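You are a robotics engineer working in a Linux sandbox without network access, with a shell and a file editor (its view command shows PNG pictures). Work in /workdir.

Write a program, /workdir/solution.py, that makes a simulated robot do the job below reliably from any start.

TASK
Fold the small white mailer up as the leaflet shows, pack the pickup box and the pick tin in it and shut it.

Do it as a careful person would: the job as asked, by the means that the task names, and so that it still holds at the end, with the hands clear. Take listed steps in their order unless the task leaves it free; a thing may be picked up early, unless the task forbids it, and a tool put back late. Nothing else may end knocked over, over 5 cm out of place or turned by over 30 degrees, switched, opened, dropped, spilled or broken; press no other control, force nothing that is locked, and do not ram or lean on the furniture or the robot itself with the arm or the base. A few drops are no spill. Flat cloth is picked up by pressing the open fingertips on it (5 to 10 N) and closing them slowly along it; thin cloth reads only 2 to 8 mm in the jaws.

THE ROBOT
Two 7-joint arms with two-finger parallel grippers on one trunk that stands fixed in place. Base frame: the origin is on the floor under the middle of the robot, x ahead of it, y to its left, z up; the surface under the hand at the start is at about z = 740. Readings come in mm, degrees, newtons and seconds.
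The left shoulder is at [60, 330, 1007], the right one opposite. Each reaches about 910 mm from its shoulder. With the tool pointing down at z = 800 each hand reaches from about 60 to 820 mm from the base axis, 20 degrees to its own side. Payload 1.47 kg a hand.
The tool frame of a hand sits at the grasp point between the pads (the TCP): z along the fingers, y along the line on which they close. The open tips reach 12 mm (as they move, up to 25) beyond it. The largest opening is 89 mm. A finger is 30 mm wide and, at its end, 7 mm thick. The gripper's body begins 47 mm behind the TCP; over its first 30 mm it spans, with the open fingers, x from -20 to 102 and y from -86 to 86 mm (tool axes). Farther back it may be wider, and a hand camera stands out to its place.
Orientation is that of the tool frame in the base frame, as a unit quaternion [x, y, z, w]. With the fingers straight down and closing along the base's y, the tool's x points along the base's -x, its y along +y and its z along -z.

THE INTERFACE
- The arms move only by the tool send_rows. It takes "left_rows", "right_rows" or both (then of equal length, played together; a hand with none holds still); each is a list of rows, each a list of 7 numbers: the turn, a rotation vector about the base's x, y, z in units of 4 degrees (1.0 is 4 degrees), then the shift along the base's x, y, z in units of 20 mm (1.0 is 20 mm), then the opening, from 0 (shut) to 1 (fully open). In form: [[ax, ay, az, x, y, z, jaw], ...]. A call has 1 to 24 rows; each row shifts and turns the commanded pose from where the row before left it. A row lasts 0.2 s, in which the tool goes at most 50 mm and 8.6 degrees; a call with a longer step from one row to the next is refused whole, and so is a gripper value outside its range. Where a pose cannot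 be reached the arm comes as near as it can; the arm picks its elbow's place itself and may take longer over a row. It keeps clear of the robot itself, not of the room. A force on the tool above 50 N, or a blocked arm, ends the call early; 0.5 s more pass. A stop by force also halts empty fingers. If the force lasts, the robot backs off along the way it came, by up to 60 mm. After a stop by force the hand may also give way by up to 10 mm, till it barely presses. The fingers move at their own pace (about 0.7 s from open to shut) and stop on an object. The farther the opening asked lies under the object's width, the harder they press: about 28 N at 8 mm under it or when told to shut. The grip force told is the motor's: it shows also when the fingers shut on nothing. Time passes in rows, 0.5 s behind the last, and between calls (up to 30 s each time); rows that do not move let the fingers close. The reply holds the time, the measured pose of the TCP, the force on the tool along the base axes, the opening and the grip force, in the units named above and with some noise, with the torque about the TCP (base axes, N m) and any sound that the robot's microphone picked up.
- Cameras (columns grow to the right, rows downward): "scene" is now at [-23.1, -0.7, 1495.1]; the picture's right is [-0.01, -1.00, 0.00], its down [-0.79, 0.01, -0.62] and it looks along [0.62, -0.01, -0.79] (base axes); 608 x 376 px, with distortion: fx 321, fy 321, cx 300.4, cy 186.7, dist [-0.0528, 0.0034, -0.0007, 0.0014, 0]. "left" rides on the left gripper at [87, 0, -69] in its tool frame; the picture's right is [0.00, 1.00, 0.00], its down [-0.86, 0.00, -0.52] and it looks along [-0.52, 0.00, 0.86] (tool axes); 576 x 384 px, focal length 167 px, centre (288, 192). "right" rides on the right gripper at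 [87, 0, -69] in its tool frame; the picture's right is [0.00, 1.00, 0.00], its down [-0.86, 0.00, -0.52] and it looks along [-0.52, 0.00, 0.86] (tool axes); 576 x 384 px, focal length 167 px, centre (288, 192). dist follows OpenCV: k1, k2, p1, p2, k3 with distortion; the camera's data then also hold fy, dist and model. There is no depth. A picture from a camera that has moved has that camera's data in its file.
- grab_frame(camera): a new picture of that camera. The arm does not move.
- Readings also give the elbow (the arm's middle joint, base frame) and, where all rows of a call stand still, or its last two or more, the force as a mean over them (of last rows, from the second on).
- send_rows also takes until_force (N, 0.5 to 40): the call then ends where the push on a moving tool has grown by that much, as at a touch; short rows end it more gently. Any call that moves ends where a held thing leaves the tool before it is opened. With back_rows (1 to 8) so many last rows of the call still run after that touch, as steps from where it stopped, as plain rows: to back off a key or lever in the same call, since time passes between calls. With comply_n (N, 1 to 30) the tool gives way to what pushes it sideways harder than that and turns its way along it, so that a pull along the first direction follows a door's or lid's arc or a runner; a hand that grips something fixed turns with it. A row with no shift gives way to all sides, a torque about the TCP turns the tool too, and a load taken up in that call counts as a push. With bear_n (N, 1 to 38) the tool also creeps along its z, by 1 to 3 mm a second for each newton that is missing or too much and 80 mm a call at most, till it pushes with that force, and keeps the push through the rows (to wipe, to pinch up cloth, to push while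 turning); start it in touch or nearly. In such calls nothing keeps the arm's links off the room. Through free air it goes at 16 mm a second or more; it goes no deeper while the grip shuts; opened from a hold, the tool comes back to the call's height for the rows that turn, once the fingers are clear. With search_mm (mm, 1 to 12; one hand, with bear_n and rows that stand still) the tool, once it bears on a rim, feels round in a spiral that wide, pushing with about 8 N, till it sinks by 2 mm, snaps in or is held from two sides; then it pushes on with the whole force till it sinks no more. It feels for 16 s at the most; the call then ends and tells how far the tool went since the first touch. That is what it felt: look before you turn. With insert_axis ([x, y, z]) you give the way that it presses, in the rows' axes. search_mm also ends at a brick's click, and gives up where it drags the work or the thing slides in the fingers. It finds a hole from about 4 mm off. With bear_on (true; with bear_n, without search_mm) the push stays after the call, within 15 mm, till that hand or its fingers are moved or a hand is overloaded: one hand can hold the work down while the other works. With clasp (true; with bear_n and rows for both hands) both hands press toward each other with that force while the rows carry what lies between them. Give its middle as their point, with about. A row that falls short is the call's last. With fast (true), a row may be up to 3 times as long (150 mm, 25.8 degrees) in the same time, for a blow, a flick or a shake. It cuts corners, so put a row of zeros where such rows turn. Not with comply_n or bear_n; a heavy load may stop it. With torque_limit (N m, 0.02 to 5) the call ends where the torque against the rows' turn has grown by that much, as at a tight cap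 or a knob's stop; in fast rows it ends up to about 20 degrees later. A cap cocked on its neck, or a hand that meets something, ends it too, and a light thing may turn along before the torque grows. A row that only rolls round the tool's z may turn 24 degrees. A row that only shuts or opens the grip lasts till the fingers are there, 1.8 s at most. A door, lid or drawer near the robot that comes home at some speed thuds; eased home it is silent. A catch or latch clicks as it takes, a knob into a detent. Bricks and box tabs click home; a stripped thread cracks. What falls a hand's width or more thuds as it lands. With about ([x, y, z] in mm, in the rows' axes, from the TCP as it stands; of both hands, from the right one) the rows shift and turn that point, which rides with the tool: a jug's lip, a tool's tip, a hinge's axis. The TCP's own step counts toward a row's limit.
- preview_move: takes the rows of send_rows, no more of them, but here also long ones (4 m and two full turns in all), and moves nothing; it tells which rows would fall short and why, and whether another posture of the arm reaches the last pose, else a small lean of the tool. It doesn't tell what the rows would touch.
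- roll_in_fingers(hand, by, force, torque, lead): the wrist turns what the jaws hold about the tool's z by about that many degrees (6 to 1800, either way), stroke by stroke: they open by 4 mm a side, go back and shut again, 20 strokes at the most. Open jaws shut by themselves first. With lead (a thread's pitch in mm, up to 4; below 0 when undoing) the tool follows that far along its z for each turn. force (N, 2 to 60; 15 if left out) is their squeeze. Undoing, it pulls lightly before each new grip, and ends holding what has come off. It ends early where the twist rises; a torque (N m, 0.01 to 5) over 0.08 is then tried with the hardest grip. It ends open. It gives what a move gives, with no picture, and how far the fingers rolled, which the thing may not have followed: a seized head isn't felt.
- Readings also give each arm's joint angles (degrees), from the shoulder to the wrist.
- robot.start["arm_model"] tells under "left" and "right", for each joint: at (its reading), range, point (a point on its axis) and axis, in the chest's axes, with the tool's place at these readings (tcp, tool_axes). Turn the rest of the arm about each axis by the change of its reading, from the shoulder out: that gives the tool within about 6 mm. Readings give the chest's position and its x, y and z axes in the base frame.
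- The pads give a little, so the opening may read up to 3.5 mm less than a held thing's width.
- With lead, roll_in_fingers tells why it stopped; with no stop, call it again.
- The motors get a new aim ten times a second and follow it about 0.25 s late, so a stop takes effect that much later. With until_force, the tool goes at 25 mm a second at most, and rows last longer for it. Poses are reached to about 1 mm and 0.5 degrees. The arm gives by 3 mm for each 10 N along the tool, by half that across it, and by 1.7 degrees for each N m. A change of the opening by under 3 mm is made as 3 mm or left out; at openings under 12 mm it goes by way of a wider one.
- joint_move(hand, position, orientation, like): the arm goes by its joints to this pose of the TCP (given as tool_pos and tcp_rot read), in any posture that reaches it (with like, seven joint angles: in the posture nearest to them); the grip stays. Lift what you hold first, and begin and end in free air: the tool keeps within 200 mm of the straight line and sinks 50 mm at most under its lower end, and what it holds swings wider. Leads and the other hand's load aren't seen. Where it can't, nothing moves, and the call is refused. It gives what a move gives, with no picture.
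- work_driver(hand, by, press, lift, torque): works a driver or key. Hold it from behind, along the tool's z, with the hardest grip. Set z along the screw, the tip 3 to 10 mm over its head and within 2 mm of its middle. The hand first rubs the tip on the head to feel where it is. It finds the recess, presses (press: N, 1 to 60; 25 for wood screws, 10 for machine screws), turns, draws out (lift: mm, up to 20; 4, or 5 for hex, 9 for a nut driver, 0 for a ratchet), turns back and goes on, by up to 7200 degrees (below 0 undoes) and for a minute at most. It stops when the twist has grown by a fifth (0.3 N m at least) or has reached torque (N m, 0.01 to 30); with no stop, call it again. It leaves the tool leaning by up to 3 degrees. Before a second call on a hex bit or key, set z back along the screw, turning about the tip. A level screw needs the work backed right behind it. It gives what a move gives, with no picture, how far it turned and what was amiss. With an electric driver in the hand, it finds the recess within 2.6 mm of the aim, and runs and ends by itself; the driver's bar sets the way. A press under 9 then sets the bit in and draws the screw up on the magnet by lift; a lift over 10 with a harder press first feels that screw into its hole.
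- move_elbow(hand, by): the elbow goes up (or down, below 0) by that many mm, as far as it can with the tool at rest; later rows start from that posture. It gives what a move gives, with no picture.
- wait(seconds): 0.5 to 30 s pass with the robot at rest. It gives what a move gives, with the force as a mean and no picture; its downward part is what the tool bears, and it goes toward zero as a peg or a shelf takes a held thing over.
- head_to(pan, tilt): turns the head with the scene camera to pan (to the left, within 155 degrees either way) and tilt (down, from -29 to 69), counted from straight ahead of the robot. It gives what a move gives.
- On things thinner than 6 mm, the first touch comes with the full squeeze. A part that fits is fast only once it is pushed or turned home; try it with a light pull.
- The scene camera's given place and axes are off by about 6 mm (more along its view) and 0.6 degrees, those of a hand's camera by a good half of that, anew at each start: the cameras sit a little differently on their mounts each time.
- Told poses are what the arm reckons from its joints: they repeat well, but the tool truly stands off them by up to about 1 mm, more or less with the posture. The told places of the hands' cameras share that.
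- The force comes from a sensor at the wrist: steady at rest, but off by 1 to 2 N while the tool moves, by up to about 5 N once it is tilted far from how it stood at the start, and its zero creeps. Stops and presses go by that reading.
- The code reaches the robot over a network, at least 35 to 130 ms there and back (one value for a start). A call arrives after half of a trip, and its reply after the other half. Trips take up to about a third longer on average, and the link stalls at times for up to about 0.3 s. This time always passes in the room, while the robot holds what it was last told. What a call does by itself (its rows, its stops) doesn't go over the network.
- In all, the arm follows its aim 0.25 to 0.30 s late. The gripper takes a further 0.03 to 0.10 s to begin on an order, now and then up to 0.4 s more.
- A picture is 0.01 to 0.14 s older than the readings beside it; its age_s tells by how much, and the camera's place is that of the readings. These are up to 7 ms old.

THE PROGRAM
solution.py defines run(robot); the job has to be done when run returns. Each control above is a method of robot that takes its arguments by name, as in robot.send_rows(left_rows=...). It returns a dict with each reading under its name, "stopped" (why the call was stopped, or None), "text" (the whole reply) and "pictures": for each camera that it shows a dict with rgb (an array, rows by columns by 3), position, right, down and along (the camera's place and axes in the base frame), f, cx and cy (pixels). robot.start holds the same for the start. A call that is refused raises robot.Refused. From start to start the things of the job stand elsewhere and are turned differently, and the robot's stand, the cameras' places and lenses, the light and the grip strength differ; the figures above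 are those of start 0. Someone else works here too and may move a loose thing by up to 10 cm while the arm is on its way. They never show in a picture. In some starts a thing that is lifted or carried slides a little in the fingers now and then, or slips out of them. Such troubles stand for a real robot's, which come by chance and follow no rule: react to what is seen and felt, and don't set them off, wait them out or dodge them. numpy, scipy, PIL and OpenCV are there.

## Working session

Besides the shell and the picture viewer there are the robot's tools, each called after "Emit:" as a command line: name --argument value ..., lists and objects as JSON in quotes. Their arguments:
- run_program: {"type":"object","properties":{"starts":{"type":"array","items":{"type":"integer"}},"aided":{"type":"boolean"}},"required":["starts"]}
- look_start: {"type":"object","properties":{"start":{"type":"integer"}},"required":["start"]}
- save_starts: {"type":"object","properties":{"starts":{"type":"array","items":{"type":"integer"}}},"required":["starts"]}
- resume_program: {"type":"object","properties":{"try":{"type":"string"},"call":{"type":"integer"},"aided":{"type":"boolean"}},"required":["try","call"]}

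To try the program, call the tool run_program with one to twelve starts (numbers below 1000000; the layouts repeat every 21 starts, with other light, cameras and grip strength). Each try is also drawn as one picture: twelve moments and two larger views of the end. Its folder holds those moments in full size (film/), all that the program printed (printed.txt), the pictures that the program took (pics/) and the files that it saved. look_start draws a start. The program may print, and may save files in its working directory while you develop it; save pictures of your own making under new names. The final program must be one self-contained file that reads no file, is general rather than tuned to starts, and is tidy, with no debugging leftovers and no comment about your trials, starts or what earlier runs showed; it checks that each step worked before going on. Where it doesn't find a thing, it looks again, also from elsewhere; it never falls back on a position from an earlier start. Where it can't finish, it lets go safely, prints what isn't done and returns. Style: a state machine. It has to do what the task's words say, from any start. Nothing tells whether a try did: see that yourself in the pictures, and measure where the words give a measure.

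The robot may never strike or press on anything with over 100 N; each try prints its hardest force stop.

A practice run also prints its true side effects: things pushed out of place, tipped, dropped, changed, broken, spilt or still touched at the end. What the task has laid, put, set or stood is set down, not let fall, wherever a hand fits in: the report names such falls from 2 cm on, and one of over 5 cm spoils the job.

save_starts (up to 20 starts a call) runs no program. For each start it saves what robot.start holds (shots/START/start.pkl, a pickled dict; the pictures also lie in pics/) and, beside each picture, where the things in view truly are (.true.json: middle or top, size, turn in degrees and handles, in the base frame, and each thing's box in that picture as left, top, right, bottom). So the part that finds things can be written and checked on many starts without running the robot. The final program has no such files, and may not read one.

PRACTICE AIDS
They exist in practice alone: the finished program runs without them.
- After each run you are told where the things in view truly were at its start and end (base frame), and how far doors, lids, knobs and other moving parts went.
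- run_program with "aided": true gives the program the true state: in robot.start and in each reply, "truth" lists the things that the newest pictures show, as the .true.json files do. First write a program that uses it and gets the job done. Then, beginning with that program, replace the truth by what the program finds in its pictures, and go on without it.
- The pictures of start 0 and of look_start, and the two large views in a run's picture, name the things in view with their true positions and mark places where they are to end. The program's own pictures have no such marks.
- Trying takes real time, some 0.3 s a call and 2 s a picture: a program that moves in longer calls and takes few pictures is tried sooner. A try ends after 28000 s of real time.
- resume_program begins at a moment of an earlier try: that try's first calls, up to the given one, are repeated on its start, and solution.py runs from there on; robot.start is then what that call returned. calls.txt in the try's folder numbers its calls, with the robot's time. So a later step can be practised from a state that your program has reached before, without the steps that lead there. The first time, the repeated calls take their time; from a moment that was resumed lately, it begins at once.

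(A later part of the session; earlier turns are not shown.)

```bash
cd /workdir; cat build.py overlay.py h1.py lg.py
```

```text
"""build.py [final] [from=RUN:STATE[:call]] [stop=STATE] [sb=N] [hook=file]"""
import sys,glob,re
o=dict(a.split('=') if '=' in a else (a,1) for a in sys.argv[1:])
src=''.join(open(f).read() for f in sorted(glob.glob('/workdir/src/p*.py')))
if 'final' not in o:
    res=None
    if 'from' in o:
      res=[]
      for spec in o['from'].split(','):
        r,st,*c=spec.split(':')
        for d in glob.glob(f'/workdir/runs/{r}*'):
          for f in sorted(glob.glob(d+f'/st_{int(c[0]):03d}_{st}.b64' if c else d+f'/st_*_{st}.b64'))[:1]:
            res.append(open(f).read()); print('resume: try',d.split('/')[-1],'call',int(re.search(r'/st_(\d+)',f)[1]))
    src+=open('/workdir/overlay.py').read()+f"\nHOOK=None\nRESUME={res!r}\nSTOP_AT={o.get('stop')!r}\nMAX_SETBACKS={int(o.get('sb',0))}\n"
    if 'hook' in o: src+=open(o['hook']).read()
open(o.get('out','/workdir/solution.py'),'w').write(src)
compile(src,'solution.py','exec')


# ================================================================ DEVELOPMENT OVERLAY
import base64, pickle, sys, traceback, zlib
np.set_printoptions(precision=1, suppress=True, linewidth=250)
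SHORT = {'front wall': 'F', 'back wall': 'B', 'lid': 'L', 'tuck flap': 'T'}
for _s in ('left', 'right'):
    for _n, _k in (('front ear', 'fe'), ('back ear', 'be'), ('lid wing', 'w'), ('outer wall', 'o'), ('wall top', 't'), ('inner wall', 'i')):
        SHORT[f'{_s} {_n}'] = _s[0] + _k


def f3(v):
    return ','.join('%.1f' % x for x in v)


class Proxy:
    def __init__(self, robot, start, n):
        self.r, self.start, self.n, self.Refused = robot, start, n, robot.Refused
        self.T, self.A, self.job, self.fresh, self.t = {}, {}, None, set(), 0
        self.note(start)

    def log(self, *a):
        with open('log.txt', 'a') as f:
            print(*a, file=f)

    def note(self, r):
        out = []
        self.t = r.get('time_s', self.t)
        if r.get('truth'):
            self.fresh = set()
        for t in r.get('truth') or []:
            name = t['name'].replace('small white mailer ', '')
            self.fresh.add(name)
            if 'now' in t:
                k = SHORT.get(name, name)
                if abs(self.A.get(k, 0) - t['now']) > 0.7:
                    out.append('%s=%.0f' % (k, t['now']))
                    self.A[k] = t['now']
            elif name in ('small white mailer', 'pickup box', 'pick tin'):
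                v = vec(*t['centre'], wrap(t['yaw'] + 90 * (name[0] == 's')), t.get('tilt', 0))
                if name not in self.T or np.abs(v - self.T[name]).max() > 0.5:
                    out.append('%s@%s' % ({'s': 'M'}.get(name[0], name[-3:]), ','.join('%.0f' % x for x in v)))
                self.T[name] = v
        return ' '.join(out)

    def true_place(self, name='small white mailer'):
        v = self.T.get(name)
        return None if v is None else Place(v[0], v[1], v[3])

    def __getattr__(self, name):
        def call(**kw):
            where = [f'{f.name}:{f.lineno}' for f in traceback.extract_stack()[:-1] if f.name in Job.__dict__ and f.name not in ('run', 'step', 'view')]
            try:
                r = getattr(self.r, name)(**kw)
            except self.Refused as e:
                self.log('REFUSED', name, where, e)
                self.n += 1
                raise
            self.n += 1
            tr = self.note(r)
            o = [self.n, '%.1f' % self.t, '>'.join(where[-2:]), kw.get('camera') or {'send_rows': ''}.get(name, name)]
            if name != 'grab_frame' and self.job:
                fr = self.job.arms.frame
                for h in ('left', 'right'):
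                    if f'{h}_rows' in kw or kw.get('hand') == h or np.linalg.norm(r[h + '_contact_force']) > 4:
                        R = Rotation.from_quat(r[h + '_tcp_rot']).as_matrix()
                        o.append('|%s %s F%s w%.1f' % (h[0].upper() if f'{h}_rows' in kw else h[0], f3(fr.to_local(r[h + '_tool_pos'] + TIP * R[:, 2])),
                                                       f3(np.array(r[h + '_contact_force']) @ fr.axes), r[h + '_width']))
                extra = [l for l in r['text'].split('\n') if not l.startswith(('time_s', 'left_', 'right_', 'chest', 'stops so far', 'head pan', 'left joints', 'right joints'))]
                if extra:
                    tr += ' >> ' + ' | '.join(extra).replace('; the commanded pose is now the measured one', '')[:170]
            self.log(*o, '#', tr)
            with open('rec.pkl', 'ab') as f:
                pickle.dump((self.n, name, kw, {k: v for k, v in r.items() if k != 'pictures'}), f)
            if name == 'grab_frame' and self.job:
                with open('frames.pkl', 'ab') as f:
                    j = self.job
                    pickle.dump(dict(n=self.n, camera=kw['camera'], pic=r['pictures'][kw['camera']], mounts=dict(j.mounts), edge=j.edge,
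                                     mailer=j.mailer and tuple(j.mailer), folds=dict(j.folds), loose=set(j.loose), T=dict(self.T), A=dict(self.A),
                                     fresh=set(self.fresh), where=where), f)
            return r
        return call


def plain(v):
    if isinstance(v, Place): return ('@P', tuple(map(float, v)))
    if isinstance(v, Item): return ('@I', v.name)
    if isinstance(v, State): return ('@S', v.name)
    if isinstance(v, (Layout, Chart)): return ('@O', type(v).__name__, plain({k: x for k, x in v.__dict__.items() if k not in ('x', 'y', 'points', 'free')}))
    if isinstance(v, Counter): return ('@C', [(plain(k), x) for k, x in v.items()])
    if isinstance(v, dict): return ('@D', [(plain(k), plain(x)) for k, x in v.items()])
    if isinstance(v, np.ndarray): return ('@A', v.tolist(), str(v.dtype))
    if isinstance(v, (list, tuple, set)): return ('@' + type(v).__name__, [plain(x) for x in v])
    if isinstance(v, np.generic): return v.item()
    return v


def rich(v):
    if not isinstance(v, tuple): return v
    k = v[0]
    if k == '@P': return Place(*v[1])
    if k == '@I': return BOX if v[1] == BOX.name else TIN
    if k == '@S': return State[v[1]]
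    if k == '@C': return Counter({rich(a): b for a, b in v[1]})
    if k == '@D': return {rich(a): rich(b) for a, b in v[1]}
    if k == '@A': return np.array(v[1], v[2])
    if k == '@O':
        o = object.__new__(globals()[v[1]])
        o.__dict__.update(rich(v[2]))
        if v[1] == 'Layout':
            o.chart = Chart((o.edge + 15, o.edge + 520), (-680, 680), 4)
            o.free = cv2.distanceTransform(1 - o.taken, cv2.DIST_L2, 5) * o.chart.cell
        return o
    return {'@list': list, '@tuple': tuple, '@set': set}[k](rich(x) for x in v[1])


class DevJob(Job):
    def step(self):
        P = self.robot
        d = dict(n=P.n, A=P.A, T=P.T, start={k: v for k, v in P.start.items() if k not in ('pictures', 'truth')},
                 job={k: v for k, v in self.__dict__.items() if k not in ('robot', 'arms')},
                 arms={k: v for k, v in self.arms.__dict__.items() if k not in ('robot', 'chains', 'reply')},
                 reply={k: v for k, v in self.arms.reply.items() if k not in ('pictures', 'truth')})
        with open('st_%03d_%s.b64' % (P.n, self.state.name), 'w') as f:
            f.write(base64.b64encode(zlib.compress(pickle.dumps(plain(d)))).decode())
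        P.log('=====', self.state.name, 'after call', P.n, ' '.join('%s=%.0f' % kv for kv in P.A.items() if abs(kv[1]) > 1))
        if self.state.name == STOP_AT or sum(self.setbacks.values()) > MAX_SETBACKS:
            print('stop before', self.state.name, 'call', P.n, 't', P.t, ' '.join('%s=%.0f' % kv for kv in P.A.items() if abs(kv[1]) > 1))
            raise SystemExit
        try:
            if HOOK: HOOK(self)
            return super().step()
        except (Setback, P.Refused) as e:
            P.log('!!!!! SETBACK', e)
            print('call', P.n, end=' ')
            raise

    def locate(self, *a, **k):
        old = self.mailer
        r = super().locate(*a, **k)
        P = self.robot
        t = P.true_place()
        if t:
            e = lambda p: f3([*t.to_local(vec(p.x, p.y, TABLE))[:2], wrap(p.yaw - t.yaw)])
            P.log('   locate: err', e(self.mailer), 'before', e(old), '' if 'small white mailer' in P.fresh else '(stale)')
        return r


_fit = fit


def fit(views, faces, tint, place, *a, **k):
    r = _fit(views, faces, tint, place, *a, **k)
    with open('log.txt', 'a') as f:
        print('   fit', [v.camera for v in views], len(faces), f3(r[0]), 'share %.2f' % r[1], file=f)
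    return r


def run(robot):
    if RESUME:
        ds = [rich(pickle.loads(zlib.decompress(base64.b64decode(r)))) for r in RESUME]
        d = min(ds, key=lambda d: sum(np.abs(np.subtract(d['reply'][k], robot.start[k])).sum() for k in ('left_tool_pos', 'right_tool_pos')))
        P = Proxy(robot, d['start'], d['n'])
        P.A, P.T = d['A'], d['T']
        job = DevJob(P)
        job.__dict__.update(d['job'])
        job.arms.__dict__.update(d['arms'])
        job.arms.reply = d['reply']
    else:
        P = Proxy(robot, robot.start, 0)
        job = DevJob(P)
    P.job = job
    try:
        job.run()
    except SystemExit:
        pass
    print('end t', P.t, 'calls', P.n, ' '.join('%s=%.0f' % kv for kv in P.A.items()))

def lift_lid(self):
    arms = self.arms
    arms.move({LEFT: [Way((-60, 60, 150), upright(Y), 0)], RIGHT: [Way((200, -40, 150), upright(Y), 0)]})
    self.locate(*HANDS)
    self.hold_for_back_wall()
    self.locate(RIGHT)
    def pad(u, z, lean, depth=0, step=12): return behind((u, 0, z), 1, lean, 70, depth, step)
    arms.go(RIGHT, pad(282, 40, 9, step=40), pad(282, 9, 9, step=15))
    zero = arms.force(RIGHT)
    arms.go(RIGHT, pad(282, -0.5, 9, step=4), pad(271, -0.5, 9, step=4))
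    arms.shift(RIGHT, arms.give(RIGHT, -5 * X) - X, step=4)
    arms.push(RIGHT, -6 * X, zero, X[None])
    off = arms.aim(RIGHT).tip - pad(270, 0, 9).tip
    def arc(a, lean, depth, step=10, k=1):
        w = pad(90 + 180 * cosd(a), 180 * sind(a), lean, depth, step)
        return w.but(tip=w.tip + k * off)
    for a, l, d in ((3, 9, 0), (8, 12, 0), (15, 16, 0), (24, 22, 2), (34, 28, 8), (44, 32, 16), (52, 34, 24)):
        arms.go(RIGHT, arc(a, l, d))
    arms.go(RIGHT, Way(jaw=0))
    self.view('right')
    raise SystemExit
Job.lift_lid = lift_lid
"""lg.py RUN [from_call [to_call]] [-v] : condensed log"""
import sys,glob,re
a=[x for x in sys.argv[1:] if x!='-v']; verbose='-v' in sys.argv
for d in sorted(glob.glob(f'/workdir/runs/{a[0]}*')):
    print('#####',d.split('/')[-1]); lo=a[1] if len(a)>1 else '0'; hi=a[2] if len(a)>2 else '9999'; n=0; on=False
    for l in open(d+'/log.txt'):
        l=l.rstrip(); m=re.match(r'(\d+) [\d.]+ ',l)
        if m: n=int(m[1])
        if not on and (n>=int(lo) if lo.isdigit() else l.startswith('===== '+lo)): on=True
        elif on and (n>int(hi) if hi.isdigit() else l.startswith('===== '+hi)): print(l[:200]); break
        if not on: continue
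        l=re.sub(r'^(\d+) [\d.]+ ',r'\1 ',l); l=re.sub(r'locate:\d+>','',l); l=re.sub(r'(-?\d+\.\d)(?=[, ])',lambda m:'%.0f'%float(m[1]) if 'err' not in l and 'w'+m[1] not in l else m[1],l)
        l=l.replace(',741,',',').replace(' w0.0','').replace('(the readings are from after the stop)','').replace('the force on the tool changed by as much as was asked; the commanded pose now lies on the row\'s li','touch')
        if not verbose:
            if m and l.endswith('#') : continue
            if l.startswith('   fit'):
                if ' 34 ' in l: print('   fit',l[-4:],end='')
                continue
            l=re.sub(r'\|[lr] \S+ (F\S+)( w\S+)?',r'|h\1',l)
        print(l[:200])
```

```bash
cd /workdir && ls runs | tail -30; python3 lg.py 048 LEFT_WALL -v | cut -c1-220 | head -120
```

```text
023_start16
024_start16
025_start16
026_start16
027_start16
028_start16
029_start16
030_start16
031_start16
032_start16
033_start16
034_start16
035_start16
036_start16
037_start16
038_start16
039_start16
040_start16
041_start16
042_start16
043_start16
044_start16
045_start16
046_start0
046_start16
046_start9
047_start0
048_start0
048_start16
048_start9
##### 048_start0
===== LEFT_WALL after call 109 L=-14 B=63 F=75 lbe=80 rbe=77 rfe=79 lfe=81
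110 look_from_both_sides:1186>park:913  |L 1,270,249 F-0,-0,0 #
111 look_from_both_sides:1186>park:914 joint_move |l 1,270,250 F-0,0,0 #
112 look_from_both_sides:1186>park:913  |R 0,-270,250 F1,1,0 #
113 look_from_both_sides:1186>park:914 joint_move |r 0,-270,250 F0,1,0 #
114 left_wall:1253>look_from_both_sides:1187  |L -0,149,150 F-0,-0,0 |R -0,-150,150 F0,0,0 #
115 locate:877 left #
116 locate:877 right #
   fit ['left', 'right'] 34 494,-44,-0 share 0.94
   locate: err 0.6,-0.1,-0.2 before 1.0,-1.7,-0.2
   fit ['left', 'right'] 5 600,222,-70 share 0.00
117 left_wall:1254>steady:962  |R -10,-61,120 F0,1,0.0 #
118 left_wall:1254>steady:963  |R -0,-30,17 F1,1,0 #
119 left_wall:1254>steady:963  |R -2,-31,8 F3,3,18 #
120 left_wall:1254>steady:963  |R -3,-31,8 F3,2,20 #
121 left_wall:1254>steady:963  |R -3,-31,8 F4,3,20 #
122 left_wall:1254>steady:963  |R -2,-31,8 F2,1,21 #
123 locate:877 left #
   fit ['left'] 34 494,-45,0 share 0.90
   locate: err 1.2,-0.7,0.0 before 0.6,-0.1,-0.2
124 left_wall:1256>raise_side_wall:1218  |L 0,240,131 F-0,-0,0 |r -3,-30,8 F2,1,21 #
125 left_wall:1256>raise_side_wall:1218  |L -0,234,8 F-0,0,0 |r -3,-30,8 F2,1,22 #
126 left_wall:1256>raise_side_wall:1219  |L 2,227,1 F-2,12,9 |r -3,-30,8 F2,1,20 #
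127 left_wall:1256>raise_side_wall:1220  |L 0,224,20 F0,8,1 |r -4,-32,8 F1,-1,22 # M@493,-45,0,0 li=7 lt=7 lo=2
128 left_wall:1256>raise_side_wall:1221  |L 0,78,93 F-0,3,0 |r -3,-34,8 F0,-3,22 # M@493,-49,0,0 li=10 lt=13 F=74 lo=97 lbe=104 lfe=116
129 left_wall:1256>raise_side_wall:1223  |L -0,70,93 F1,2,2 |r -4,-34,8 F0,-4,22 # M@493,-48,0,0 lt=12 F=70 lo=98 lbe=106
130 left_wall:1256>raise_side_wall:1224  |L 0,77,81 F0,2,2 w49.5 |r -4,-34,8 F0,-3,22 # li=13 lt=29 lo=100 F=68 B=62 lbe=111 lfe=121
131 left_wall:1262  |R 4,-86,44 F0,0,8 w90.8 # M@493,-49,0,0 li=12 lt=36 lo=97 lbe=109 lfe=116 B=68
132 left_wall:1264  |R -1,-86,47 F0,0,3 w50.8 # li=11 lt=46 rfe=78 lo=90 lbe=90 lfe=90 B=86 >> stopped in row 6 (right hand): the held thing left the tool
133 left_wall:1264  |L 0,76,80 F-0,2,1 w49.5 |R -2,-86,46 F1,-0,6 w51.5 # lt=46 F=89
134 left_wall:1266>roll_inner_wall:1229  |L 0,72,8 F-0,-3,5 w30.0 |r -2,-85,45 F1,1,6 w51.5 # M@494,-48,0,0 li=61 lt=98 F=90 B=89
135 left_wall:1266>roll_inner_wall:1232  |L 0,83,6 F0,-0,0 w14.0 # M@494,-47,742,0,0 li=109 lt=70 rfe=74 rbe=72 F=91 >> stopped in row 5 (left hand): the held thing left the tool
136 left_wall:1266>roll_inner_wall:1232  |L -0,83,7 F0,-0,-0 w14.0 |R -2,-86,46 F1,-0,6 w51.5 # B=90
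137 left_wall:1266>roll_inner_wall:1233  |L -0,84,6 F0,-2,0 w9.2 |r -2,-85,46 F1,1,6 w51.5 # M@494,-46,742,0,0 li=110
138 left_wall:1266>roll_inner_wall:1235  |L -1,80,89 F-0,0,0 w40.0 |r -2,-85,45 F1,1,6 w51.5 # li=63 rfe=73 rbe=72 lt=52 lfe=88 lbe=87 lo=56
139 left_wall:1267  |R -0,-139,128 F0,0,0 # M@494,-46,0,0 li=61 lfe=81 lbe=81 L=-16 F=80 B=74 rbe=70 rfe=70
140 left_wall:1268>check_side_wall:1247  |L 0,90,150 F0.0,0,-0 #
141 locate:877 left #
   fit ['left'] 34 496,-49,-0 share 0.66
   locate: err 1.6,-3.4,-0.4 before 0.2,1.3,0.0
!!!!! SETBACK the side wall sprang open
142 let_go:923  |L -2,95,240 F0,-0,0 w12.0 #
143 let_go:923  |R -1,-133,217 F0,1,0 w12.0 #
===== LEFT_WALL after call 143 L=-16 B=74 F=80 lbe=81 rbe=70 rfe=70 lfe=81 li=61 lt=52 lo=56
144 look_from_both_sides:1186>park:913  |L -0,270,250 F0,0,0 w12.0 #
145 look_from_both_sides:1186>park:914 joint_move |l -0,270,251 F-0,0,0 w12.0 #
146 look_from_both_sides:1186>park:913  |R -1,-269,248 F0,0,0 w12.0 #
147 look_from_both_sides:1186>park:914  |R -1,-269,248 F0,1,0 w12.0 #
148 left_wall:1253>look_from_both_sides:1187  |L -0,150,150 F0,0,0 |R -0,-149,148 F0,1,0 #
149 locate:877 left #
150 locate:877 right #
   fit ['left', 'right'] 34 487,-47,2 share 0.43
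151 locate:880 scene #
   fit ['left', 'right', 'scene'] 34 479,-18,-12 share 0.13
   fit ['left', 'right', 'scene'] 34 487,-47,2 share 0.36
   fit ['left', 'right', 'scene'] 34 518,-47,-8 share 0.29
!!!!! SETBACK the mailer is not to be seen
152 let_go:923  |L 0,150,240 F-0,0,0 w12.0 #
153 let_go:923  |R -1,-148,237 F1,1,0 w12.0 #
===== LEFT_WALL after call 153 L=-16 B=74 F=80 lbe=81 rbe=70 rfe=70 lfe=81 li=61 lt=52 lo=56
##### 048_start16
===== LEFT_WALL after call 132 L=-20 B=66 F=73 rbe=78 lbe=78 rfe=82 lfe=78
133 look_from_both_sides:1186>park:913  |L 1,272,251 F-0,0,0.0 #
134 look_from_both_sides:1186>park:914  |L 0,271,251 F-0,-0,0 #
135 look_from_both_sides:1186>park:913  |R -0,-271,250 F1,-1,0 #
136 look_from_both_sides:1186>park:914 joint_move |r -0,-270,250 F1,-0,-0 #
137 left_wall:1253>look_from_both_sides:1187  |L 1,151,151 F-0,-0,0 |R -0,-150,150 F0,-0,0 #
138 locate:877 left #
139 locate:877 right #
   fit ['left', 'right'] 34 463,-11,-0 share 0.88
   locate: err 0.7,-1.6,-0.2 before 0.6,-1.7,-0.0
   fit ['left', 'right'] 5 548,260,-90 share 0.00
140 left_wall:1254>steady:962  |R -10,-61,120 F1,-0,1 #
141 left_wall:1254>steady:963  |R 0,-30,16 F0,0.0,-0 #
142 left_wall:1254>steady:963  |R -2,-31,8 F4,1,19 #
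143 left_wall:1254>steady:963  |R -2,-31,8 F2,2,19 #
144 left_wall:1254>steady:963  |R -2,-31,8 F1,2,21 #
145 locate:877 left #
   fit ['left'] 34 463,-11,-0 share 0.83
   locate: err 0.9,-1.9,-0.0 before 0.7,-1.6,-0.2
146 left_wall:1256>raise_side_wall:1218  |L -0,241,132 F-0,0,0 |r -2,-31,8 F1,2,21 #
147 left_wall:1256>raise_side_wall:1218  |L -0,235,8 F-0,0,0 |r -2,-31,8 F1,2,21 #
148 left_wall:1256>raise_side_wall:1219  |L 1,227,0 F-2,11,7 |r -2,-31,8 F1,1,20 # M@462,-10,0,0
149 left_wall:1256>raise_side_wall:1220  |L 0,224,21 F1,6,1 |r -2,-32,8 F0,-0,22 # M@462,-11,0,0 li=7 lt=7 lo=3
150 left_wall:1256>raise_side_wall:1221  |L 1,79,94 F1,2,0 |r -2,-34,8 F-0,-3,22 # M@463,-13,-1,0 li=10 lt=12 F=72 lo=96 lbe=106 lfe=111
151 left_wall:1256>raise_side_wall:1223  |L 0,70,94 F0,1,1 |r -2,-34,8 F-0,-3,22 # F=69 B=66 lo=97 lfe=111 lbe=107
152 left_wall:1256>raise_side_wall:1224  |L 0,79,81 F0,1,2 w49.9 |r -2,-34,8 F-0,-3,22 # li=13 lt=31 F=68 lo=98 lfe=112 lbe=109
153 left_wall:1262  |R 5,-85,44 F0,0,6 w90.0 # M@463,-13,742,-1,0 lt=38 rbe=82 rfe=86 lo=94 lbe=106 B=75
154 left_wall:1264  |R -1,-86,46 F1,-1,5 w51.5 # M@462,-14,-1,0 li=12 lt=44 rbe=79 rfe=84 lo=90 lbe=90 lfe=90 rw=-1 F=92
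155 left_wall:1266>roll_inner_wall:1229  |L 0,76,7 F0,-3,2 w29.6 |r -1,-86,46 F1,-1,6 w51.5 # li=72 lo=89 lt=91 B=89
156 left_wall:1266>roll_inner_wall:1232  |L 0,84,7 F-1,-1,0 w14.0 # M@463,-11,742,0,0 lo=90 li=108 lt=70 rfe=79 rbe=74 B=90 >> stopped in row 5 (left hand): the held thing left the tool
157 left_wall:1266>roll_inner_wall:1232  |L 0,83,7 F-0,-0,0 w14.0 |R -2,-86,46 F-1,-1,7 w52.5 # M@463,-11,0,0 B=91
158 left_wall:1266>roll_inner_wall:1233  |L 0,85,7 F0,0,0 w9.1 |r -2,-86,46 F0,-1,7 w52.5 # M@463,-11,742,0,0 li=111
159 left_wall:1266>roll_inner_wall:1235  |L -0,80,89 F-0,0,-0 w40.0 |r -2,-85,45 F0,0,5 w51.5 # M@463,-10,744,0,2 li=62 lt=47 ro=2 lfe=88 lbe=88 lo=56
160 left_wall:1267  |R 1,-140,129 F0,-0,-0 # M@463,-9,0,0 lfe=80 lbe=78 F=80 B=75 rbe=72 rfe=76
161 left_wall:1268>check_side_wall:1247  |L 1,91,150 F-0,0,0 # ro=1
162 locate:877 left #
   fit ['left'] 34 464,-15,0 share 0.60
163 locate:880 scene #
   fit ['left', 'scene'] 34 464,21,0 share 0.39
   fit ['left', 'scene'] 34 487,20,-7 share 0.35
   locate: err 0.8,-5.7,0.2 before -0.1,-1.9,-0.0
!!!!! SETBACK the side wall sprang open
164 let_go:923  |L -1,95,240 F0,0,0 w12.0 #
165 let_go:923  |R -1,-135,218 F0,-0,0 w12.0 #
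===== LEFT_WALL after call 165 L=-20 B=75 F=80 rbe=72 lbe=78 rfe=76 lfe=80 li=62 lt=47 lo=56
166 look_from_both_sides:1186>park:913  |L -1,270,250 F0,0,0 w12.0 #
167 look_from_both_sides:1186>park:914 joint_move |l 0,270,250 F-0,0,0 w12.0 #
168 look_from_both_sides:1186>park:913  |R 1,-269,250 F0,-0,-0 w12.0 #
169 look_from_both_sides:1186>park:914  |R -0,-269,249 F0,-1,0 w12.0 #
170 left_wall:1253>look_from_both_sides:1187  |L 0,150,150 F-0,0,0 |R -0,-149,149 F0,-0,0 #
171 locate:877 left #
172 locate:877 right #
   fit ['left', 'right'] 34 455,-10,3 share 0.45
173 locate:880 scene #
   fit ['left', 'right', 'scene'] 34 500,43,62 share 0.09
   fit ['left', 'right', 'scene'] 34 455,-11,3 share 0.36
   fit ['left', 'right', 'scene'] 34 483,-10,-6 share 0.29
   locate: err -8.0,-1.5,2.7 before 0.8,-5.7,0.2
```

```bash
cd /workdir && for r in 037 038; do echo == $r; cat runs/$r*/printed.txt | cut -c1-230; sed -n '/^def run/,$p' runs/$r*/solution.py | cut -c1-220; done; nproc; free -g
```

```text
== 037
eased |l 0.7,81.7,80.4 F-0.1,1.4,1.8 |r -0.4,-82.4,50.4 F0.2,-0.9,4.0 fw=87.5 bw=None M=480,-11,741/0/0
52.5
150 |l -0.0,72.2,16.4 F0.1,-1.7,0.4 low=90.3 lwt=99.0 liw=48.3 fw=87.7 bw=86.5
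160 |l 0.5,75.4,7.1 F1.0,-0.4,2.2 low=90.1 lwt=98.7 liw=60.0 fw=87.7 bw=86.6
       29.9 1.2
w66 |l 0.3,76.9,7.2 F0.1,-1.9,3.0 low=89.0 lwt=92.6 liw=69.9 fw=88.0 bw=87.0
       26.5 7.8
w72 |l 0.5,83.5,7.9 F-1.0,1.0,4.1 low=89.9 lwt=71.3 liw=108.9 fw=90.6 bw=89.3
       9.1 6.0
w77 |l 0.1,84.0,6.2 F0.1,0.1,0.2 low=89.6 lwt=79.6 liw=99.6 fw=90.6 bw=89.4
       13.3 0.0
   >> heard: click, click
shut |l -0.1,85.3,6.2 F-0.2,-2.3,0.2 low=89.7 lwt=80.9 liw=99.6 fw=90.6 bw=89.4
       9.1 27.5
ease |l 0.1,84.2,6.4 F-0.2,-0.1,0.2 low=89.6 lwt=81.0 liw=98.3 fw=90.6 bw=89.4
       14.3 0.1
open |l 0.2,76.5,7.8 F-0.1,0.0,0.4 low=89.6 lwt=81.0 liw=98.3 fw=90.6 bw=89.4
       40.3 0.0
free |l 0.4,73.5,99.2 F0.1,-0.3,-0.1 low=89.6 lwt=81.0 liw=98.3 fw=90.6 bw=None M=480,-11,742/0/0
   T  M=480,-11,741/0/0 bw=89.4 fw=90.6 l=-27.1 lbe=89.5 lfe=89.5 liw=98.3 low=89.6 lwt=81.0 rbe=74.4 rfe=74.7
def run(robot):
    b=Bot(robot); frame_true(b); b.j['right']=44/89; b.j['left']=50/89
    b.path([{'right':(None,None,51/89),'n':2}]); b.log('eased',k=('fw','bw','M')); print(b.last['right_width'])
    roll(b,1)
    b.path([{'right':((0,-86,75),)},{'right':((0,-120,120),None,0)}]); look(b)
== 038
seat |l -0.6,88.2,62.0 F3.1,-0.9,19.6 |r -0.7,-120.6,120.7 F0.4,0.1,-0.1 lwt=86.4 liw=92.9 low=89.5 M=480,-11,744/0/2
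push |r -0.3,-226.0,0.6 F-0.5,-8.5,3.7 row=0.6 rwt=0.4 riw=-0.0
lift |r -1.3,-221.4,21.9 F1.0,-2.8,0.2 row=7.2 rwt=5.5 riw=5.0
45 |r -0.0,-78.9,95.2 F0.3,-3.3,1.0 row=90.4 rwt=27.3 riw=11.1 fw=None bw=None
70 |r -0.8,-78.7,81.6 F0.7,-1.8,1.1 row=90.4 rwt=47.3 riw=11.6 fw=None bw=None M=479,-9,742/0/0
160 |r -0.8,-74.1,9.8 F0.3,2.9,4.4 row=89.9 rwt=98.7 riw=60.4 fw=None bw=87.8
       30.4 1.5
77 |r -0.3,-80.4,11.4 F1.0,5.3,4.6 row=89.4 rwt=72.3 riw=101.0 fw=None bw=87.8
       16.4 10.3
shut |r -0.2,-83.2,10.7 F1.1,5.1,5.0 row=89.9 rwt=72.6 riw=107.6 fw=None bw=87.4
       9.9 27.3
free |r -0.9,-81.3,91.5 F0.9,-0.3,-0.1 row=89.6 rwt=78.3 riw=100.9 fw=None bw=None M=479,-9,742/0/0
   >> heard: click, click
seat |l -2.1,88.0,61.6 F0.9,-1.1,19.8 |r -3.2,-87.8,62.0 F4.8,2.7,16.2 rwt=80.9 riw=98.3 row=89.5 M=479,-9,741/0/0
   T  M=476,-9,741/0/0 lbe=89.5 lfe=89.5 liw=87.0 low=89.5 lwt=92.3 rbe=89.5 rfe=89.5 riw=98.3 row=89.6 rwt=80.9
def run(robot):
    b=Bot(robot); frame_true(b)
    b.path([{'left':((0,85,90),lean(-X),0)}])
    hold(b,'left',0,85,lean(-X),25,z=62); b.log('seat',k=('lwt','liw','low','M'))
    raise_side(b,-1); roll(b,-1)
    b.path([{'right':((0,-85,90),lean(-X),0)}])
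    hold(b,'right',0,-85,lean(-X),25,z=62); b.log('seat',k=('rwt','riw','row','M'))
    b.path([{h:((0,s*85,100),) for h,s in zip(H,(1,-1))},{h:((0,s*200,200),lean(s*Y),1) for h,s in zip(H,(1,-1))}]); look(b)
2
               total        used        free      shared  buff/cache   available
Mem:               3           0           3           0           0           3
Swap:              0           0           0
```

```bash
cd /workdir && python3 lg.py 048_start9 145 200 -v | cut -c1-200; grep -n "def roll" -A22 runs/037*/solution.py | cut -c1-200; grep -n "def raise_side" -A22 runs/038*/solution.py | cut -c1-200
```

```text
##### 048_start9
145 locate:877 left #
   fit ['left'] 34 493,-28,-0 share 0.84
   locate: err 0.8,0.4,-0.3 before 1.0,0.0,-0.1
146 left_wall:1256>raise_side_wall:1218  |L -2,242,132 F0,0.0,0 |r -2,-31,8 F0,-0,22 #
147 left_wall:1256>raise_side_wall:1218  |L -2,236,9 F0,-0,0 |r -2,-31,8 F0,0,22 #
148 left_wall:1256>raise_side_wall:1219  |L -2,226,0 F-1,6,4 |r -2,-31,8 F0,0,22 #
149 left_wall:1256>raise_side_wall:1220  |L -2,223,21 F-0,4,0 |r -2,-31,8 F0,-0,22 # li=4 lt=5 lo=5
150 left_wall:1256>raise_side_wall:1221  |L -1,80,95 F0,2,0 |r -2,-33,8 F1,-2,22 # M@493,-31,-1,0 li=9 lt=11 B=67 lo=96 lfe=109 lbe=106
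151 left_wall:1256>raise_side_wall:1223  |L -1,73,94 F1,1,0 |r -2,-33,8 F2,-2,21 # li=10 lt=11 F=69 B=66 lfe=108
152 left_wall:1256>raise_side_wall:1224  |L -1,80,82 F0,1,2 w49.6 |r -2,-33,8 F1,-2,21 # li=13 lt=30 F=68 lo=98 B=66 lfe=112 lbe=109
153 left_wall:1262  |R 4,-85,45 F0,-0,8 w88.4 # M@495,-34,742,1,0 li=11 lt=36 lo=94 lbe=104 lfe=112 F=79
154 left_wall:1264  |R -2,-86,45 F1,-1,4 w51.9 # M@495,-36,1,0 lt=42 lo=90 lfe=90 lbe=90 F=89
155 left_wall:1266>roll_inner_wall:1229  |L -0,75,10 F1,-3,5 w30.4 |r -2,-85,46 F1,0,5 w52.5 # M@495,-31,1,0 li=63 lo=89 lt=97 rfe=71 rbe=73 B=90
156 left_wall:1266>roll_inner_wall:1232  |L -0,85,10 F1,-1,7 w15.7 |r -2,-85,46 F0,-0,6 w51.9 # M@495,-25,0,0 li=102 lt=72 rfe=62 rbe=64
157 left_wall:1266>roll_inner_wall:1233  |L 0,87,9 F1,-1,4 w9.6 |r -2,-85,45 F0,-1,5 w52.5 # M@495,-26,0,0 li=110 lo=90 lt=70 F=90 B=91
158 left_wall:1266>roll_inner_wall:1235  |L -1,82,90 F0,-0,0 w39.1 |r -2,-86,45 F1,-1,5 w51.9 # M@495,-26,742,0,0 lt=77 li=102 L=-16
159 left_wall:1267  |R -0,-121,111 F1,-0,-0 # M@495,-26,0,0 rfe=60 F=83 >> stopped in row 3 (right hand): the held thing left the tool
160 left_wall:1267  |L 0,80,89 F1,-0,0 w39.1 |R -0,-140,130 F0,-0,0 #
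161 left_wall:1268>check_side_wall:1247  |L -0,90,150 F0,0,0.0 #
162 locate:877 left #
   fit ['left'] 34 501,-24,-0 share 0.66
   locate: err 5.6,2.0,-0.5 before -2.2,-1.6,-0.3
===== RIGHT_WALL after call 162 L=-16 B=91 F=83 lbe=90 rbe=64 rfe=60 lfe=90 li=102 lt=77 lo=90
163 right_wall:1272>park:913  |R -0,-270,250 F0,0.0,-0 #
164 right_wall:1272>park:914  |R -0,-270,250 F0,0,0 #
165 right_wall:1273>park:913  |L -0,270,250 F0,0.0,1 #
166 right_wall:1273>park:914  |L -0,270,250 F0,-0,0 #
167 right_wall:1274  |L 1,89,151 F1,-1,1 |R 0,-150,150 F0,0,0 #
168 locate:877 left #
169 locate:877 right #
   fit ['left', 'right'] 34 498,-25,-0 share 0.72
   locate: err 2.5,1.4,-0.2 before 5.6,2.0,-0.5
   fit ['left', 'right'] 5 614,243,-114 share 0.53
   fit ['left', 'right'] 25 620,-396,18 share 0.47
170 right_wall:1277>seat:1243  |L 0.0,81,110 F0,-0,1 #
171 right_wall:1277>seat:1244  |L 0,84,72 F0,-0,0 #
172 right_wall:1277>seat:1244  |L -1,86,63 F5,-1,19 # M@495,-26,743,0,1 lt=80 li=99 B=83
173 right_wall:1277>seat:1244  |L -1,87,63 F3,-1,22 # M@495,-26,744,0,2 B=86 F=86 >> heard: click, click
174 right_wall:1277>seat:1244  |L -1,87,63 F2,-0,24 # M@495,-25,745,0,2 B=87 F=87
175 locate:877 right #
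   fit ['right'] 34 490,-26,3 share 0.52
176 locate:880 scene #
   fit ['right', 'scene'] 34 495,-24,1 share 0.61
   fit ['right', 'scene'] 34 494,-24,2 share 0.63
   locate: err -1.1,0.6,1.7 before 2.5,0.4,-0.2
177 right_wall:1279>raise_side_wall:1218  |l 5,87,63 F2,-1,24 |R -1,-241,132 F0,-0,0 # M@495,-25,744,0,2
178 right_wall:1279>raise_side_wall:1218  |l 5,87,62 F1,-1,24 |R 0,-235,7 F0,0,-0 #
179 right_wall:1279>raise_side_wall:1219  |l 5,87,62 F1,-0,24 |R 0,-227,0 F0,-9,5 #
180 right_wall:1279>raise_side_wall:1220  |l 5,86,62 F1,-1,24 |R -1,-222,20 F0,-4,-0 # M@494,-24,743,0,1 ri=6 rt=7 ro=6
181 right_wall:1279>raise_side_wall:1221  |l 5,87,62 F1,0,23 |R 0,-78,93 F0,0,-0 # M@495,-24,743,0,1 lt=89 li=91 ro=0
182 right_wall:1279>raise_side_wall:1223  |l 5,87,62 F1,-0,24 |R -1,-70,93 F-0,-0,0 #
183 right_wall:1279>raise_side_wall:1224  |l 5,87,62 F1,-0,24 |R -1,-77,80 F0,-0,-0 w49.9 # ri=0
184 right_wall:1280>roll_inner_wall:1229  |l 5,87,62 F1,-1,23 |R -0,-76,6 F0,0,0 w29.3 # M@495,-24,742,1,1 rbe=60 rt=45
185 right_wall:1280>roll_inner_wall:1232  |l 5,87,62 F1,0,24 |R -1,-85,7 F0,0,0 w13.3 # M@495,-24,743,1,1 rfe=59
186 right_wall:1280>roll_inner_wall:1233  |l 5,87,62 F1,-0,23 |R -1,-86,6 F0,-0,0 #
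!!!!! SETBACK the side wall is not doubled between the jaws
187 let_go:923  |L 4,111,150 F0,-0,0 w11.9 # M@494,-26,1,0
188 let_go:923  |R -1,-86,96 F0,0,-0 w11.9 #
===== RIGHT_WALL after call 188 L=-16 B=87 F=87 lbe=90 rbe=60 rfe=59 lfe=90 li=91 lt=89 lo=90 rt=45
189 right_wall:1272>park:913  |R -1,-271,249 F0,0,0 w11.9 #
190 right_wall:1272>park:914 joint_move |r -0,-270,250 F0,0,-0 w11.9 #
191 right_wall:1273>park:913  |L -0,270,250 F0,-0,1 w11.9 #
192 right_wall:1273>park:914  |L 0,270,250 F1,-0,0 w11.9 #
193 right_wall:1274  |L -0,89,150 F0,-1,1 |R -0,-150,149 F0,-0,-0 #
194 locate:877 left #
195 locate:877 right #
   fit ['left', 'right'] 34 503,-24,-3 share 0.31
196 locate:880 scene #
   fit ['left', 'right', 'scene'] 34 493,-26,2 share 0.54
   fit ['left', 'right', 'scene'] 34 503,-24,-3 share 0.36
   fit ['left', 'right', 'scene'] 34 495,-23,1 share 0.46
   locate: err -1.4,0.6,1.0 before -0.1,1.6,0.7
   fit ['left', 'right', 'scene'] 5 613,241,-116 share 0.46
   fit ['left', 'right', 'scene'] 25 619,-405,-29 share 0.75
197 right_wall:1277>seat:1243  |L -0,81,111 F0,-0,1 #
198 right_wall:1277>seat:1244  |L 0,84,72 F1,-0,0 #
199 right_wall:1277>seat:1244  |L -2,87,62 F2,-0,24 # M@494,-26,744,1,1
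200 locate:877 right #
   fit ['right'] 34 488,5,4 share 0.41
201 343.3 locate:1547>locate:880 scene #
355:def roll(b,s):
356-    h=hands(s)[0]; c=h[0]; K=(c+'ow',c+'wt',c+'iw'); K2=K+('fw','bw')
357-    R=lean(-X); Q=lambda w,z,o:(A(0,s*(w+o/2),z+reach(o)),R,o/89)
358-    b.path([{h:edge(33,68,s,0,-1),'mm':10}]); b.log('flat',[h],K2)
359-    b.path([{h:((0,s*46,66),R,0)}],deg=20); b.log('turned',[h],K2)
360-    b.path([{h:Q(49,66,o)} for o in (15,30,45,60)]+[{h:Q(49,66,60),'n':2}]); b.log('open',[h],K2)
361-    b.path([{h:Q(50,55,60),'mm':8},{h:Q(53,44,60),'mm':8}]); b.log('120',[h],K2)
362-    b.path([{h:Q(59,34,55),'mm':8},{h:Q(66,27,40),'mm':8}]); b.log('150',[h],K2)
363-    for o in (30,20,12,0):
364-        b.path([{h:(A(0,s*84.8,22),R,o/89),'n':2}]); b.log(f'o{o}',[h],K2); print(b.last[h+'_width'],b.last[h+'_grip_force'])
365-    b.path([{h:(None,None,.45)},{h:((0,s*80,100),)}]); b.snap(h,None); b.log('free',[h],K2+('M',))
366-def brace(b,s):
367-    """the hand of side s draws the two ears there together, which sets both end walls upright"""
368-    h=hands(s)[0]; R=lean(s*Y); K=('fw','bw',h[0]+'fe',h[0]+'be')
369-    P=lambda u,z,w:(at(A(u,s*86,z),R,w,0))
370-    b.path([{h:((0,s*35,40),)},{h:((0,s*55,78),R)},{h:P(3,74,88)},{h:P(3,68,88)},{h:P(2,52,88),'mm':5}]); b.log('touch',[h],K)
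371-    b.path([{h:P(u,z,w)} for u,z,w in ((1,50,80),(0,48,72),(-1,47,64),(-2,46,56),(-3,45,50),(-4,44,44))]+[{h:P(-4,44,44),'n':2}]); b.log('drawn',[h],K+('M',)); print(b.last[h+'_width'],b.last[h+'_
372-def raise_side(b,s):
373-    h=hands(s)[0]; c=h[0]; K=(c+'ow',c+'wt',c+'iw'); K2=K+('fw','bw')
374-    E=lambda w,z,l,sd,mm=15:{h:edge(w,z,s,l,sd),'mm':mm}
375-    b.path([E(225,60,0,-1,40),E(219,8,0,-1,40)]); F0=b.force(h)
376-    b.path([E(219,-1.5,0,-1,4),E(205,-1.5,0,-1,4)]); b.log('push',[h],K)
377-    b.path([E(205,10,0,-1,3),E(204,21,0,-1,4)]); b.log('lift',[h],K)
--
386:def roll(b,s):
387-    h=hands(s)[0]; c=h[0]; K=(c+'ow',c+'wt',c+'iw'); K2=K+('fw','bw',c+'fe',c+'be')
388-    J=lambda *a:{h:jaws(s,*a),'mm':8}
389-    b.path([J(45,72,98,5),J(43,64,94,15),J(43,60,90,20)]); b.log('flat',[h],K2)
390-    b.path([J(45,46,90,17)]); b.log('110',[h],K2)
391-    b.path([J(51,35,90,13)]); b.log('130',[h],K2)
392-    b.path([J(61,27,90,9)]); b.log('150',[h],K2)
393-    b.path([J(72,22,90,4)]); b.log('170',[h],K2)
394-    b.path([J(77,18,90,0)]); b.log('176',[h],K2); print(b.last[h+'_width'],b.last[h+'_grip_force'])
395-    b.path([{h:(None,None,0),'n':2}]); b.log('shut',[h],K2); print(b.last[h+'_width'],b.last[h+'_grip_force'])
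396-    b.by(h,(0,0,-10),mm=4); b.log('down',[h],K2)
397-    b.path([{h:(None,None,.45)},{h:((0,s*80,100),)}]); b.snap(h,None); b.log('free',[h],K2+('M',))
398:def roll(b,s):
399-    h=hands(s)[0]; c=h[0]; K=(c+'ow',c+'wt',c+'iw'); K2=K+('fw','bw')
400-    J=lambda *a:{h:jaws(s,*a),'mm':8}; W=lambda:print('      ',b.last[h+'_width'],b.last[h+'_grip_force'])
401-    b.path([J(45,72,98,5),J(43,64,94,15),J(43,60,90,20),J(45,46,90,17)]); b.log('110',[h],K2)
402-    b.path([J(51,35,90,13),J(60,26,90,7)]); b.log('150',[h],K2)
403-    b.path([J(66,25,90,3)]); b.log('160',[h],K2); W()
404-    b.path([J(72,28,90,0)]); b.log('170',[h],K2); W()
405-    b.path([J(77,29,90,0)]); b.log('176',[h],K2); W()
406-    b.path([{h:(None,None,0),'n':2}]); b.log('shut',[h],K2); W()
407-    b.by(h,(0,0,-10),mm=4); b.log('down',[h],K2); W()
408-    b.path([{h:((0,s*84,25),None,.3),'n':2},{h:((0,s*80,100),)}]); b.snap(h,None); b.log('free',[h],K2+('M',))
409:def roll(b,s):
410-    h=hands(s)[0]; c=h[0]; K=(c+'ow',c+'wt',c+'iw'); K2=K+('fw','bw')
411-    J=lambda *a:{h:jaws(s,*a),'mm':8}; W=lambda:print('      ',b.last[h+'_width'],b.last[h+'_grip_force'])
412-    b.path([J(45,72,98,5),J(43,64,94,15),J(43,60,90,20),J(42,44,90,15),J(47,30,90,10),J(54,18,90,5)]); b.log('150',[h],K2)
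413-    b.path([J(58,10,90,0),J(60,6,90,0)]); b.log('160',[h],K2); W()
414-    for w in (66,72,77):
415-        b.path([J(w,6,90,0)]); b.log(f'w{w}',[h],K2); W()
416-    b.path([{h:jaws(s,80,6,90,0)[:2]+(0,),'n':2}]); b.log('shut',[h],K2); W()
417-    b.path([J(76,6,90,0)|{'n':2}]); b.log('ease',[h],K2); W()
418-    b.path([J(56,8,96,0)|{'n':2}]); b.log('open',[h],K2); W()
419-    b.path([J(50,100,96,0)|{'mm':25}]); b.snap(h,None); b.log('free',[h],K2+('M',))
420-def run(robot):
421-    b=Bot(robot); frame_true(b); b.j['right']=44/89; b.j['left']=50/89
422-    b.path([{'right':(None,None,51/89),'n':2}]); b.log('eased',k=('fw','bw','M')); print(b.last['right_width'])
423-    roll(b,1)
424-    b.path([{'right':((0,-86,75),)},{'right':((0,-120,120),None,0)}]); look(b)
343:def raise_side(b,s):
344-    h=hands(s)[0]; c=h[0]; K=(c+'ow',c+'wt',c+'iw'); K2=K+('fw','bw')
345-    E=lambda w,z,l,sd,mm=15:{h:edge(w,z,s,l,sd),'mm':mm}
346-    b.path([E(225,60,0,-1,40),E(219,8,0,-1,40)]); F0=b.force(h)
347-    b.path([E(219,-1.5,0,-1,4),E(204,-1.5,0,-1,4)]); b.log('push',[h],K)
348-    b.path([E(204,10,0,-1,3),E(203,21,0,-1,4)]); b.log('lift',[h],K)
349-    b.path([E(199,22,34,-1),E(190,22,34,-1,6)]); b.log('tilt',[h],K)
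350-    arc=lambda t,l,r=85:E(88.2+r*cosd(t),1.5+r*sind(t),l,-1)
351-    b.path([arc(15,34),arc(30,34)]); b.log('30',[h],K)
352-    b.path([arc(45,34),arc(60,34)]); b.log('60',[h],K)
353-    b.path([arc(75,32),arc(90,28,88),arc(102,22,92),E(56,89,16,-1)]); b.log('45',[h],K2)
354-    b.path([E(42,80,8,-1)]); b.log('70',[h],K2+('M',))
355-def roll(b,s):
356-    h=hands(s)[0]; c=h[0]; K=(c+'ow',c+'wt',c+'iw'); K2=K+('fw','bw')
357-    R=lean(-X); Q=lambda w,z,o:(A(0,s*(w+o/2),z+reach(o)),R,o/89)
358-    b.path([{h:edge(33,68,s,0,-1),'mm':10}]); b.log('flat',[h],K2)
359-    b.path([{h:((0,s*46,66),R,0)}],deg=20); b.log('turned',[h],K2)
360-    b.path([{h:Q(49,66,o)} for o in (15,30,45,60)]+[{h:Q(49,66,60),'n':2}]); b.log('open',[h],K2)
361-    b.path([{h:Q(50,55,60),'mm':8},{h:Q(53,44,60),'mm':8}]); b.log('120',[h],K2)
362-    b.path([{h:Q(59,34,55),'mm':8},{h:Q(66,27,40),'mm':8}]); b.log('150',[h],K2)
363-    for o in (30,20,12,0):
364-        b.path([{h:(A(0,s*84.8,22),R,o/89),'n':2}]); b.log(f'o{o}',[h],K2); print(b.last[h+'_width'],b.last[h+'_grip_force'])
365-    b.path([{h:(None,None,.45)},{h:((0,s*80,100),)}]); b.snap(h,None); b.log('free',[h],K2+('M',))
--
372:def raise_side(b,s):
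373-    h=hands(s)[0]; c=h[0]; K=(c+'ow',c+'wt',c+'iw'); K2=K+('fw','bw')
374-    E=lambda w,z,l,sd,mm=15:{h:edge(w,z,s,l,sd),'mm':mm}
375-    b.path([E(225,60,0,-1,40),E(219,8,0,-1,40)]); F0=b.force(h)
376-    b.path([E(219,-1.5,0,-1,4),E(205,-1.5,0,-1,4)]); b.log('push',[h],K)
377-    b.path([E(205,10,0,-1,3),E(204,21,0,-1,4)]); b.log('lift',[h],K)
378-    arc=lambda t,l,r=85:E(88.2+r*cosd(t),1.5+r*sind(t),l,-1)
379-    b.path([E(199,22,34,-1),E(190,22,34,-1,6),arc(15,34),arc(30,34),arc(45,34),arc(60,34),arc(75,30),arc(90,20,88),arc(100,10,92),E(62,93,0,-1)]); b.log('45',[h],K2)
380-    b.path([{h:((0,s*69,93),lean(-X),0)}],deg=20)
381-    b.path([{h:jaws(s,69,93,69+o,0)} for o in (12,25,38,50)]+[{h:jaws(s,52,82,102,0),'mm':10}]); b.log('70',[h],K2+('M',))
382-def jaws(s,w,z,w2,l):
383-    """the inner pad's end at (w,z), the outer pad's end at w2, leaning outward by l"""
384-    R=lean(-X,s*Y,l); o=(w2-w)/cosd(l)
385-    return (A(0,s*(w+w2)/2,z-o/2*sind(l))-reach(o)*R[:,2],R,o/89)
386-def roll(b,s):
387-    h=hands(s)[0]; c=h[0]; K=(c+'ow',c+'wt',c+'iw'); K2=K+('fw','bw',c+'fe',c+'be')
388-    J=lambda *a:{h:jaws(s,*a),'mm':8}
389-    b.path([J(45,72,98,5),J(43,64,94,15),J(43,60,90,20)]); b.log('flat',[h],K2)
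390-    b.path([J(45,46,90,17)]); b.log('110',[h],K2)
391-    b.path([J(51,35,90,13)]); b.log('130',[h],K2)
392-    b.path([J(61,27,90,9)]); b.log('150',[h],K2)
393-    b.path([J(72,22,90,4)]); b.log('170',[h],K2)
394-    b.path([J(77,18,90,0)]); b.log('176',[h],K2); print(b.last[h+'_width'],b.last[h+'_grip_force'])
```

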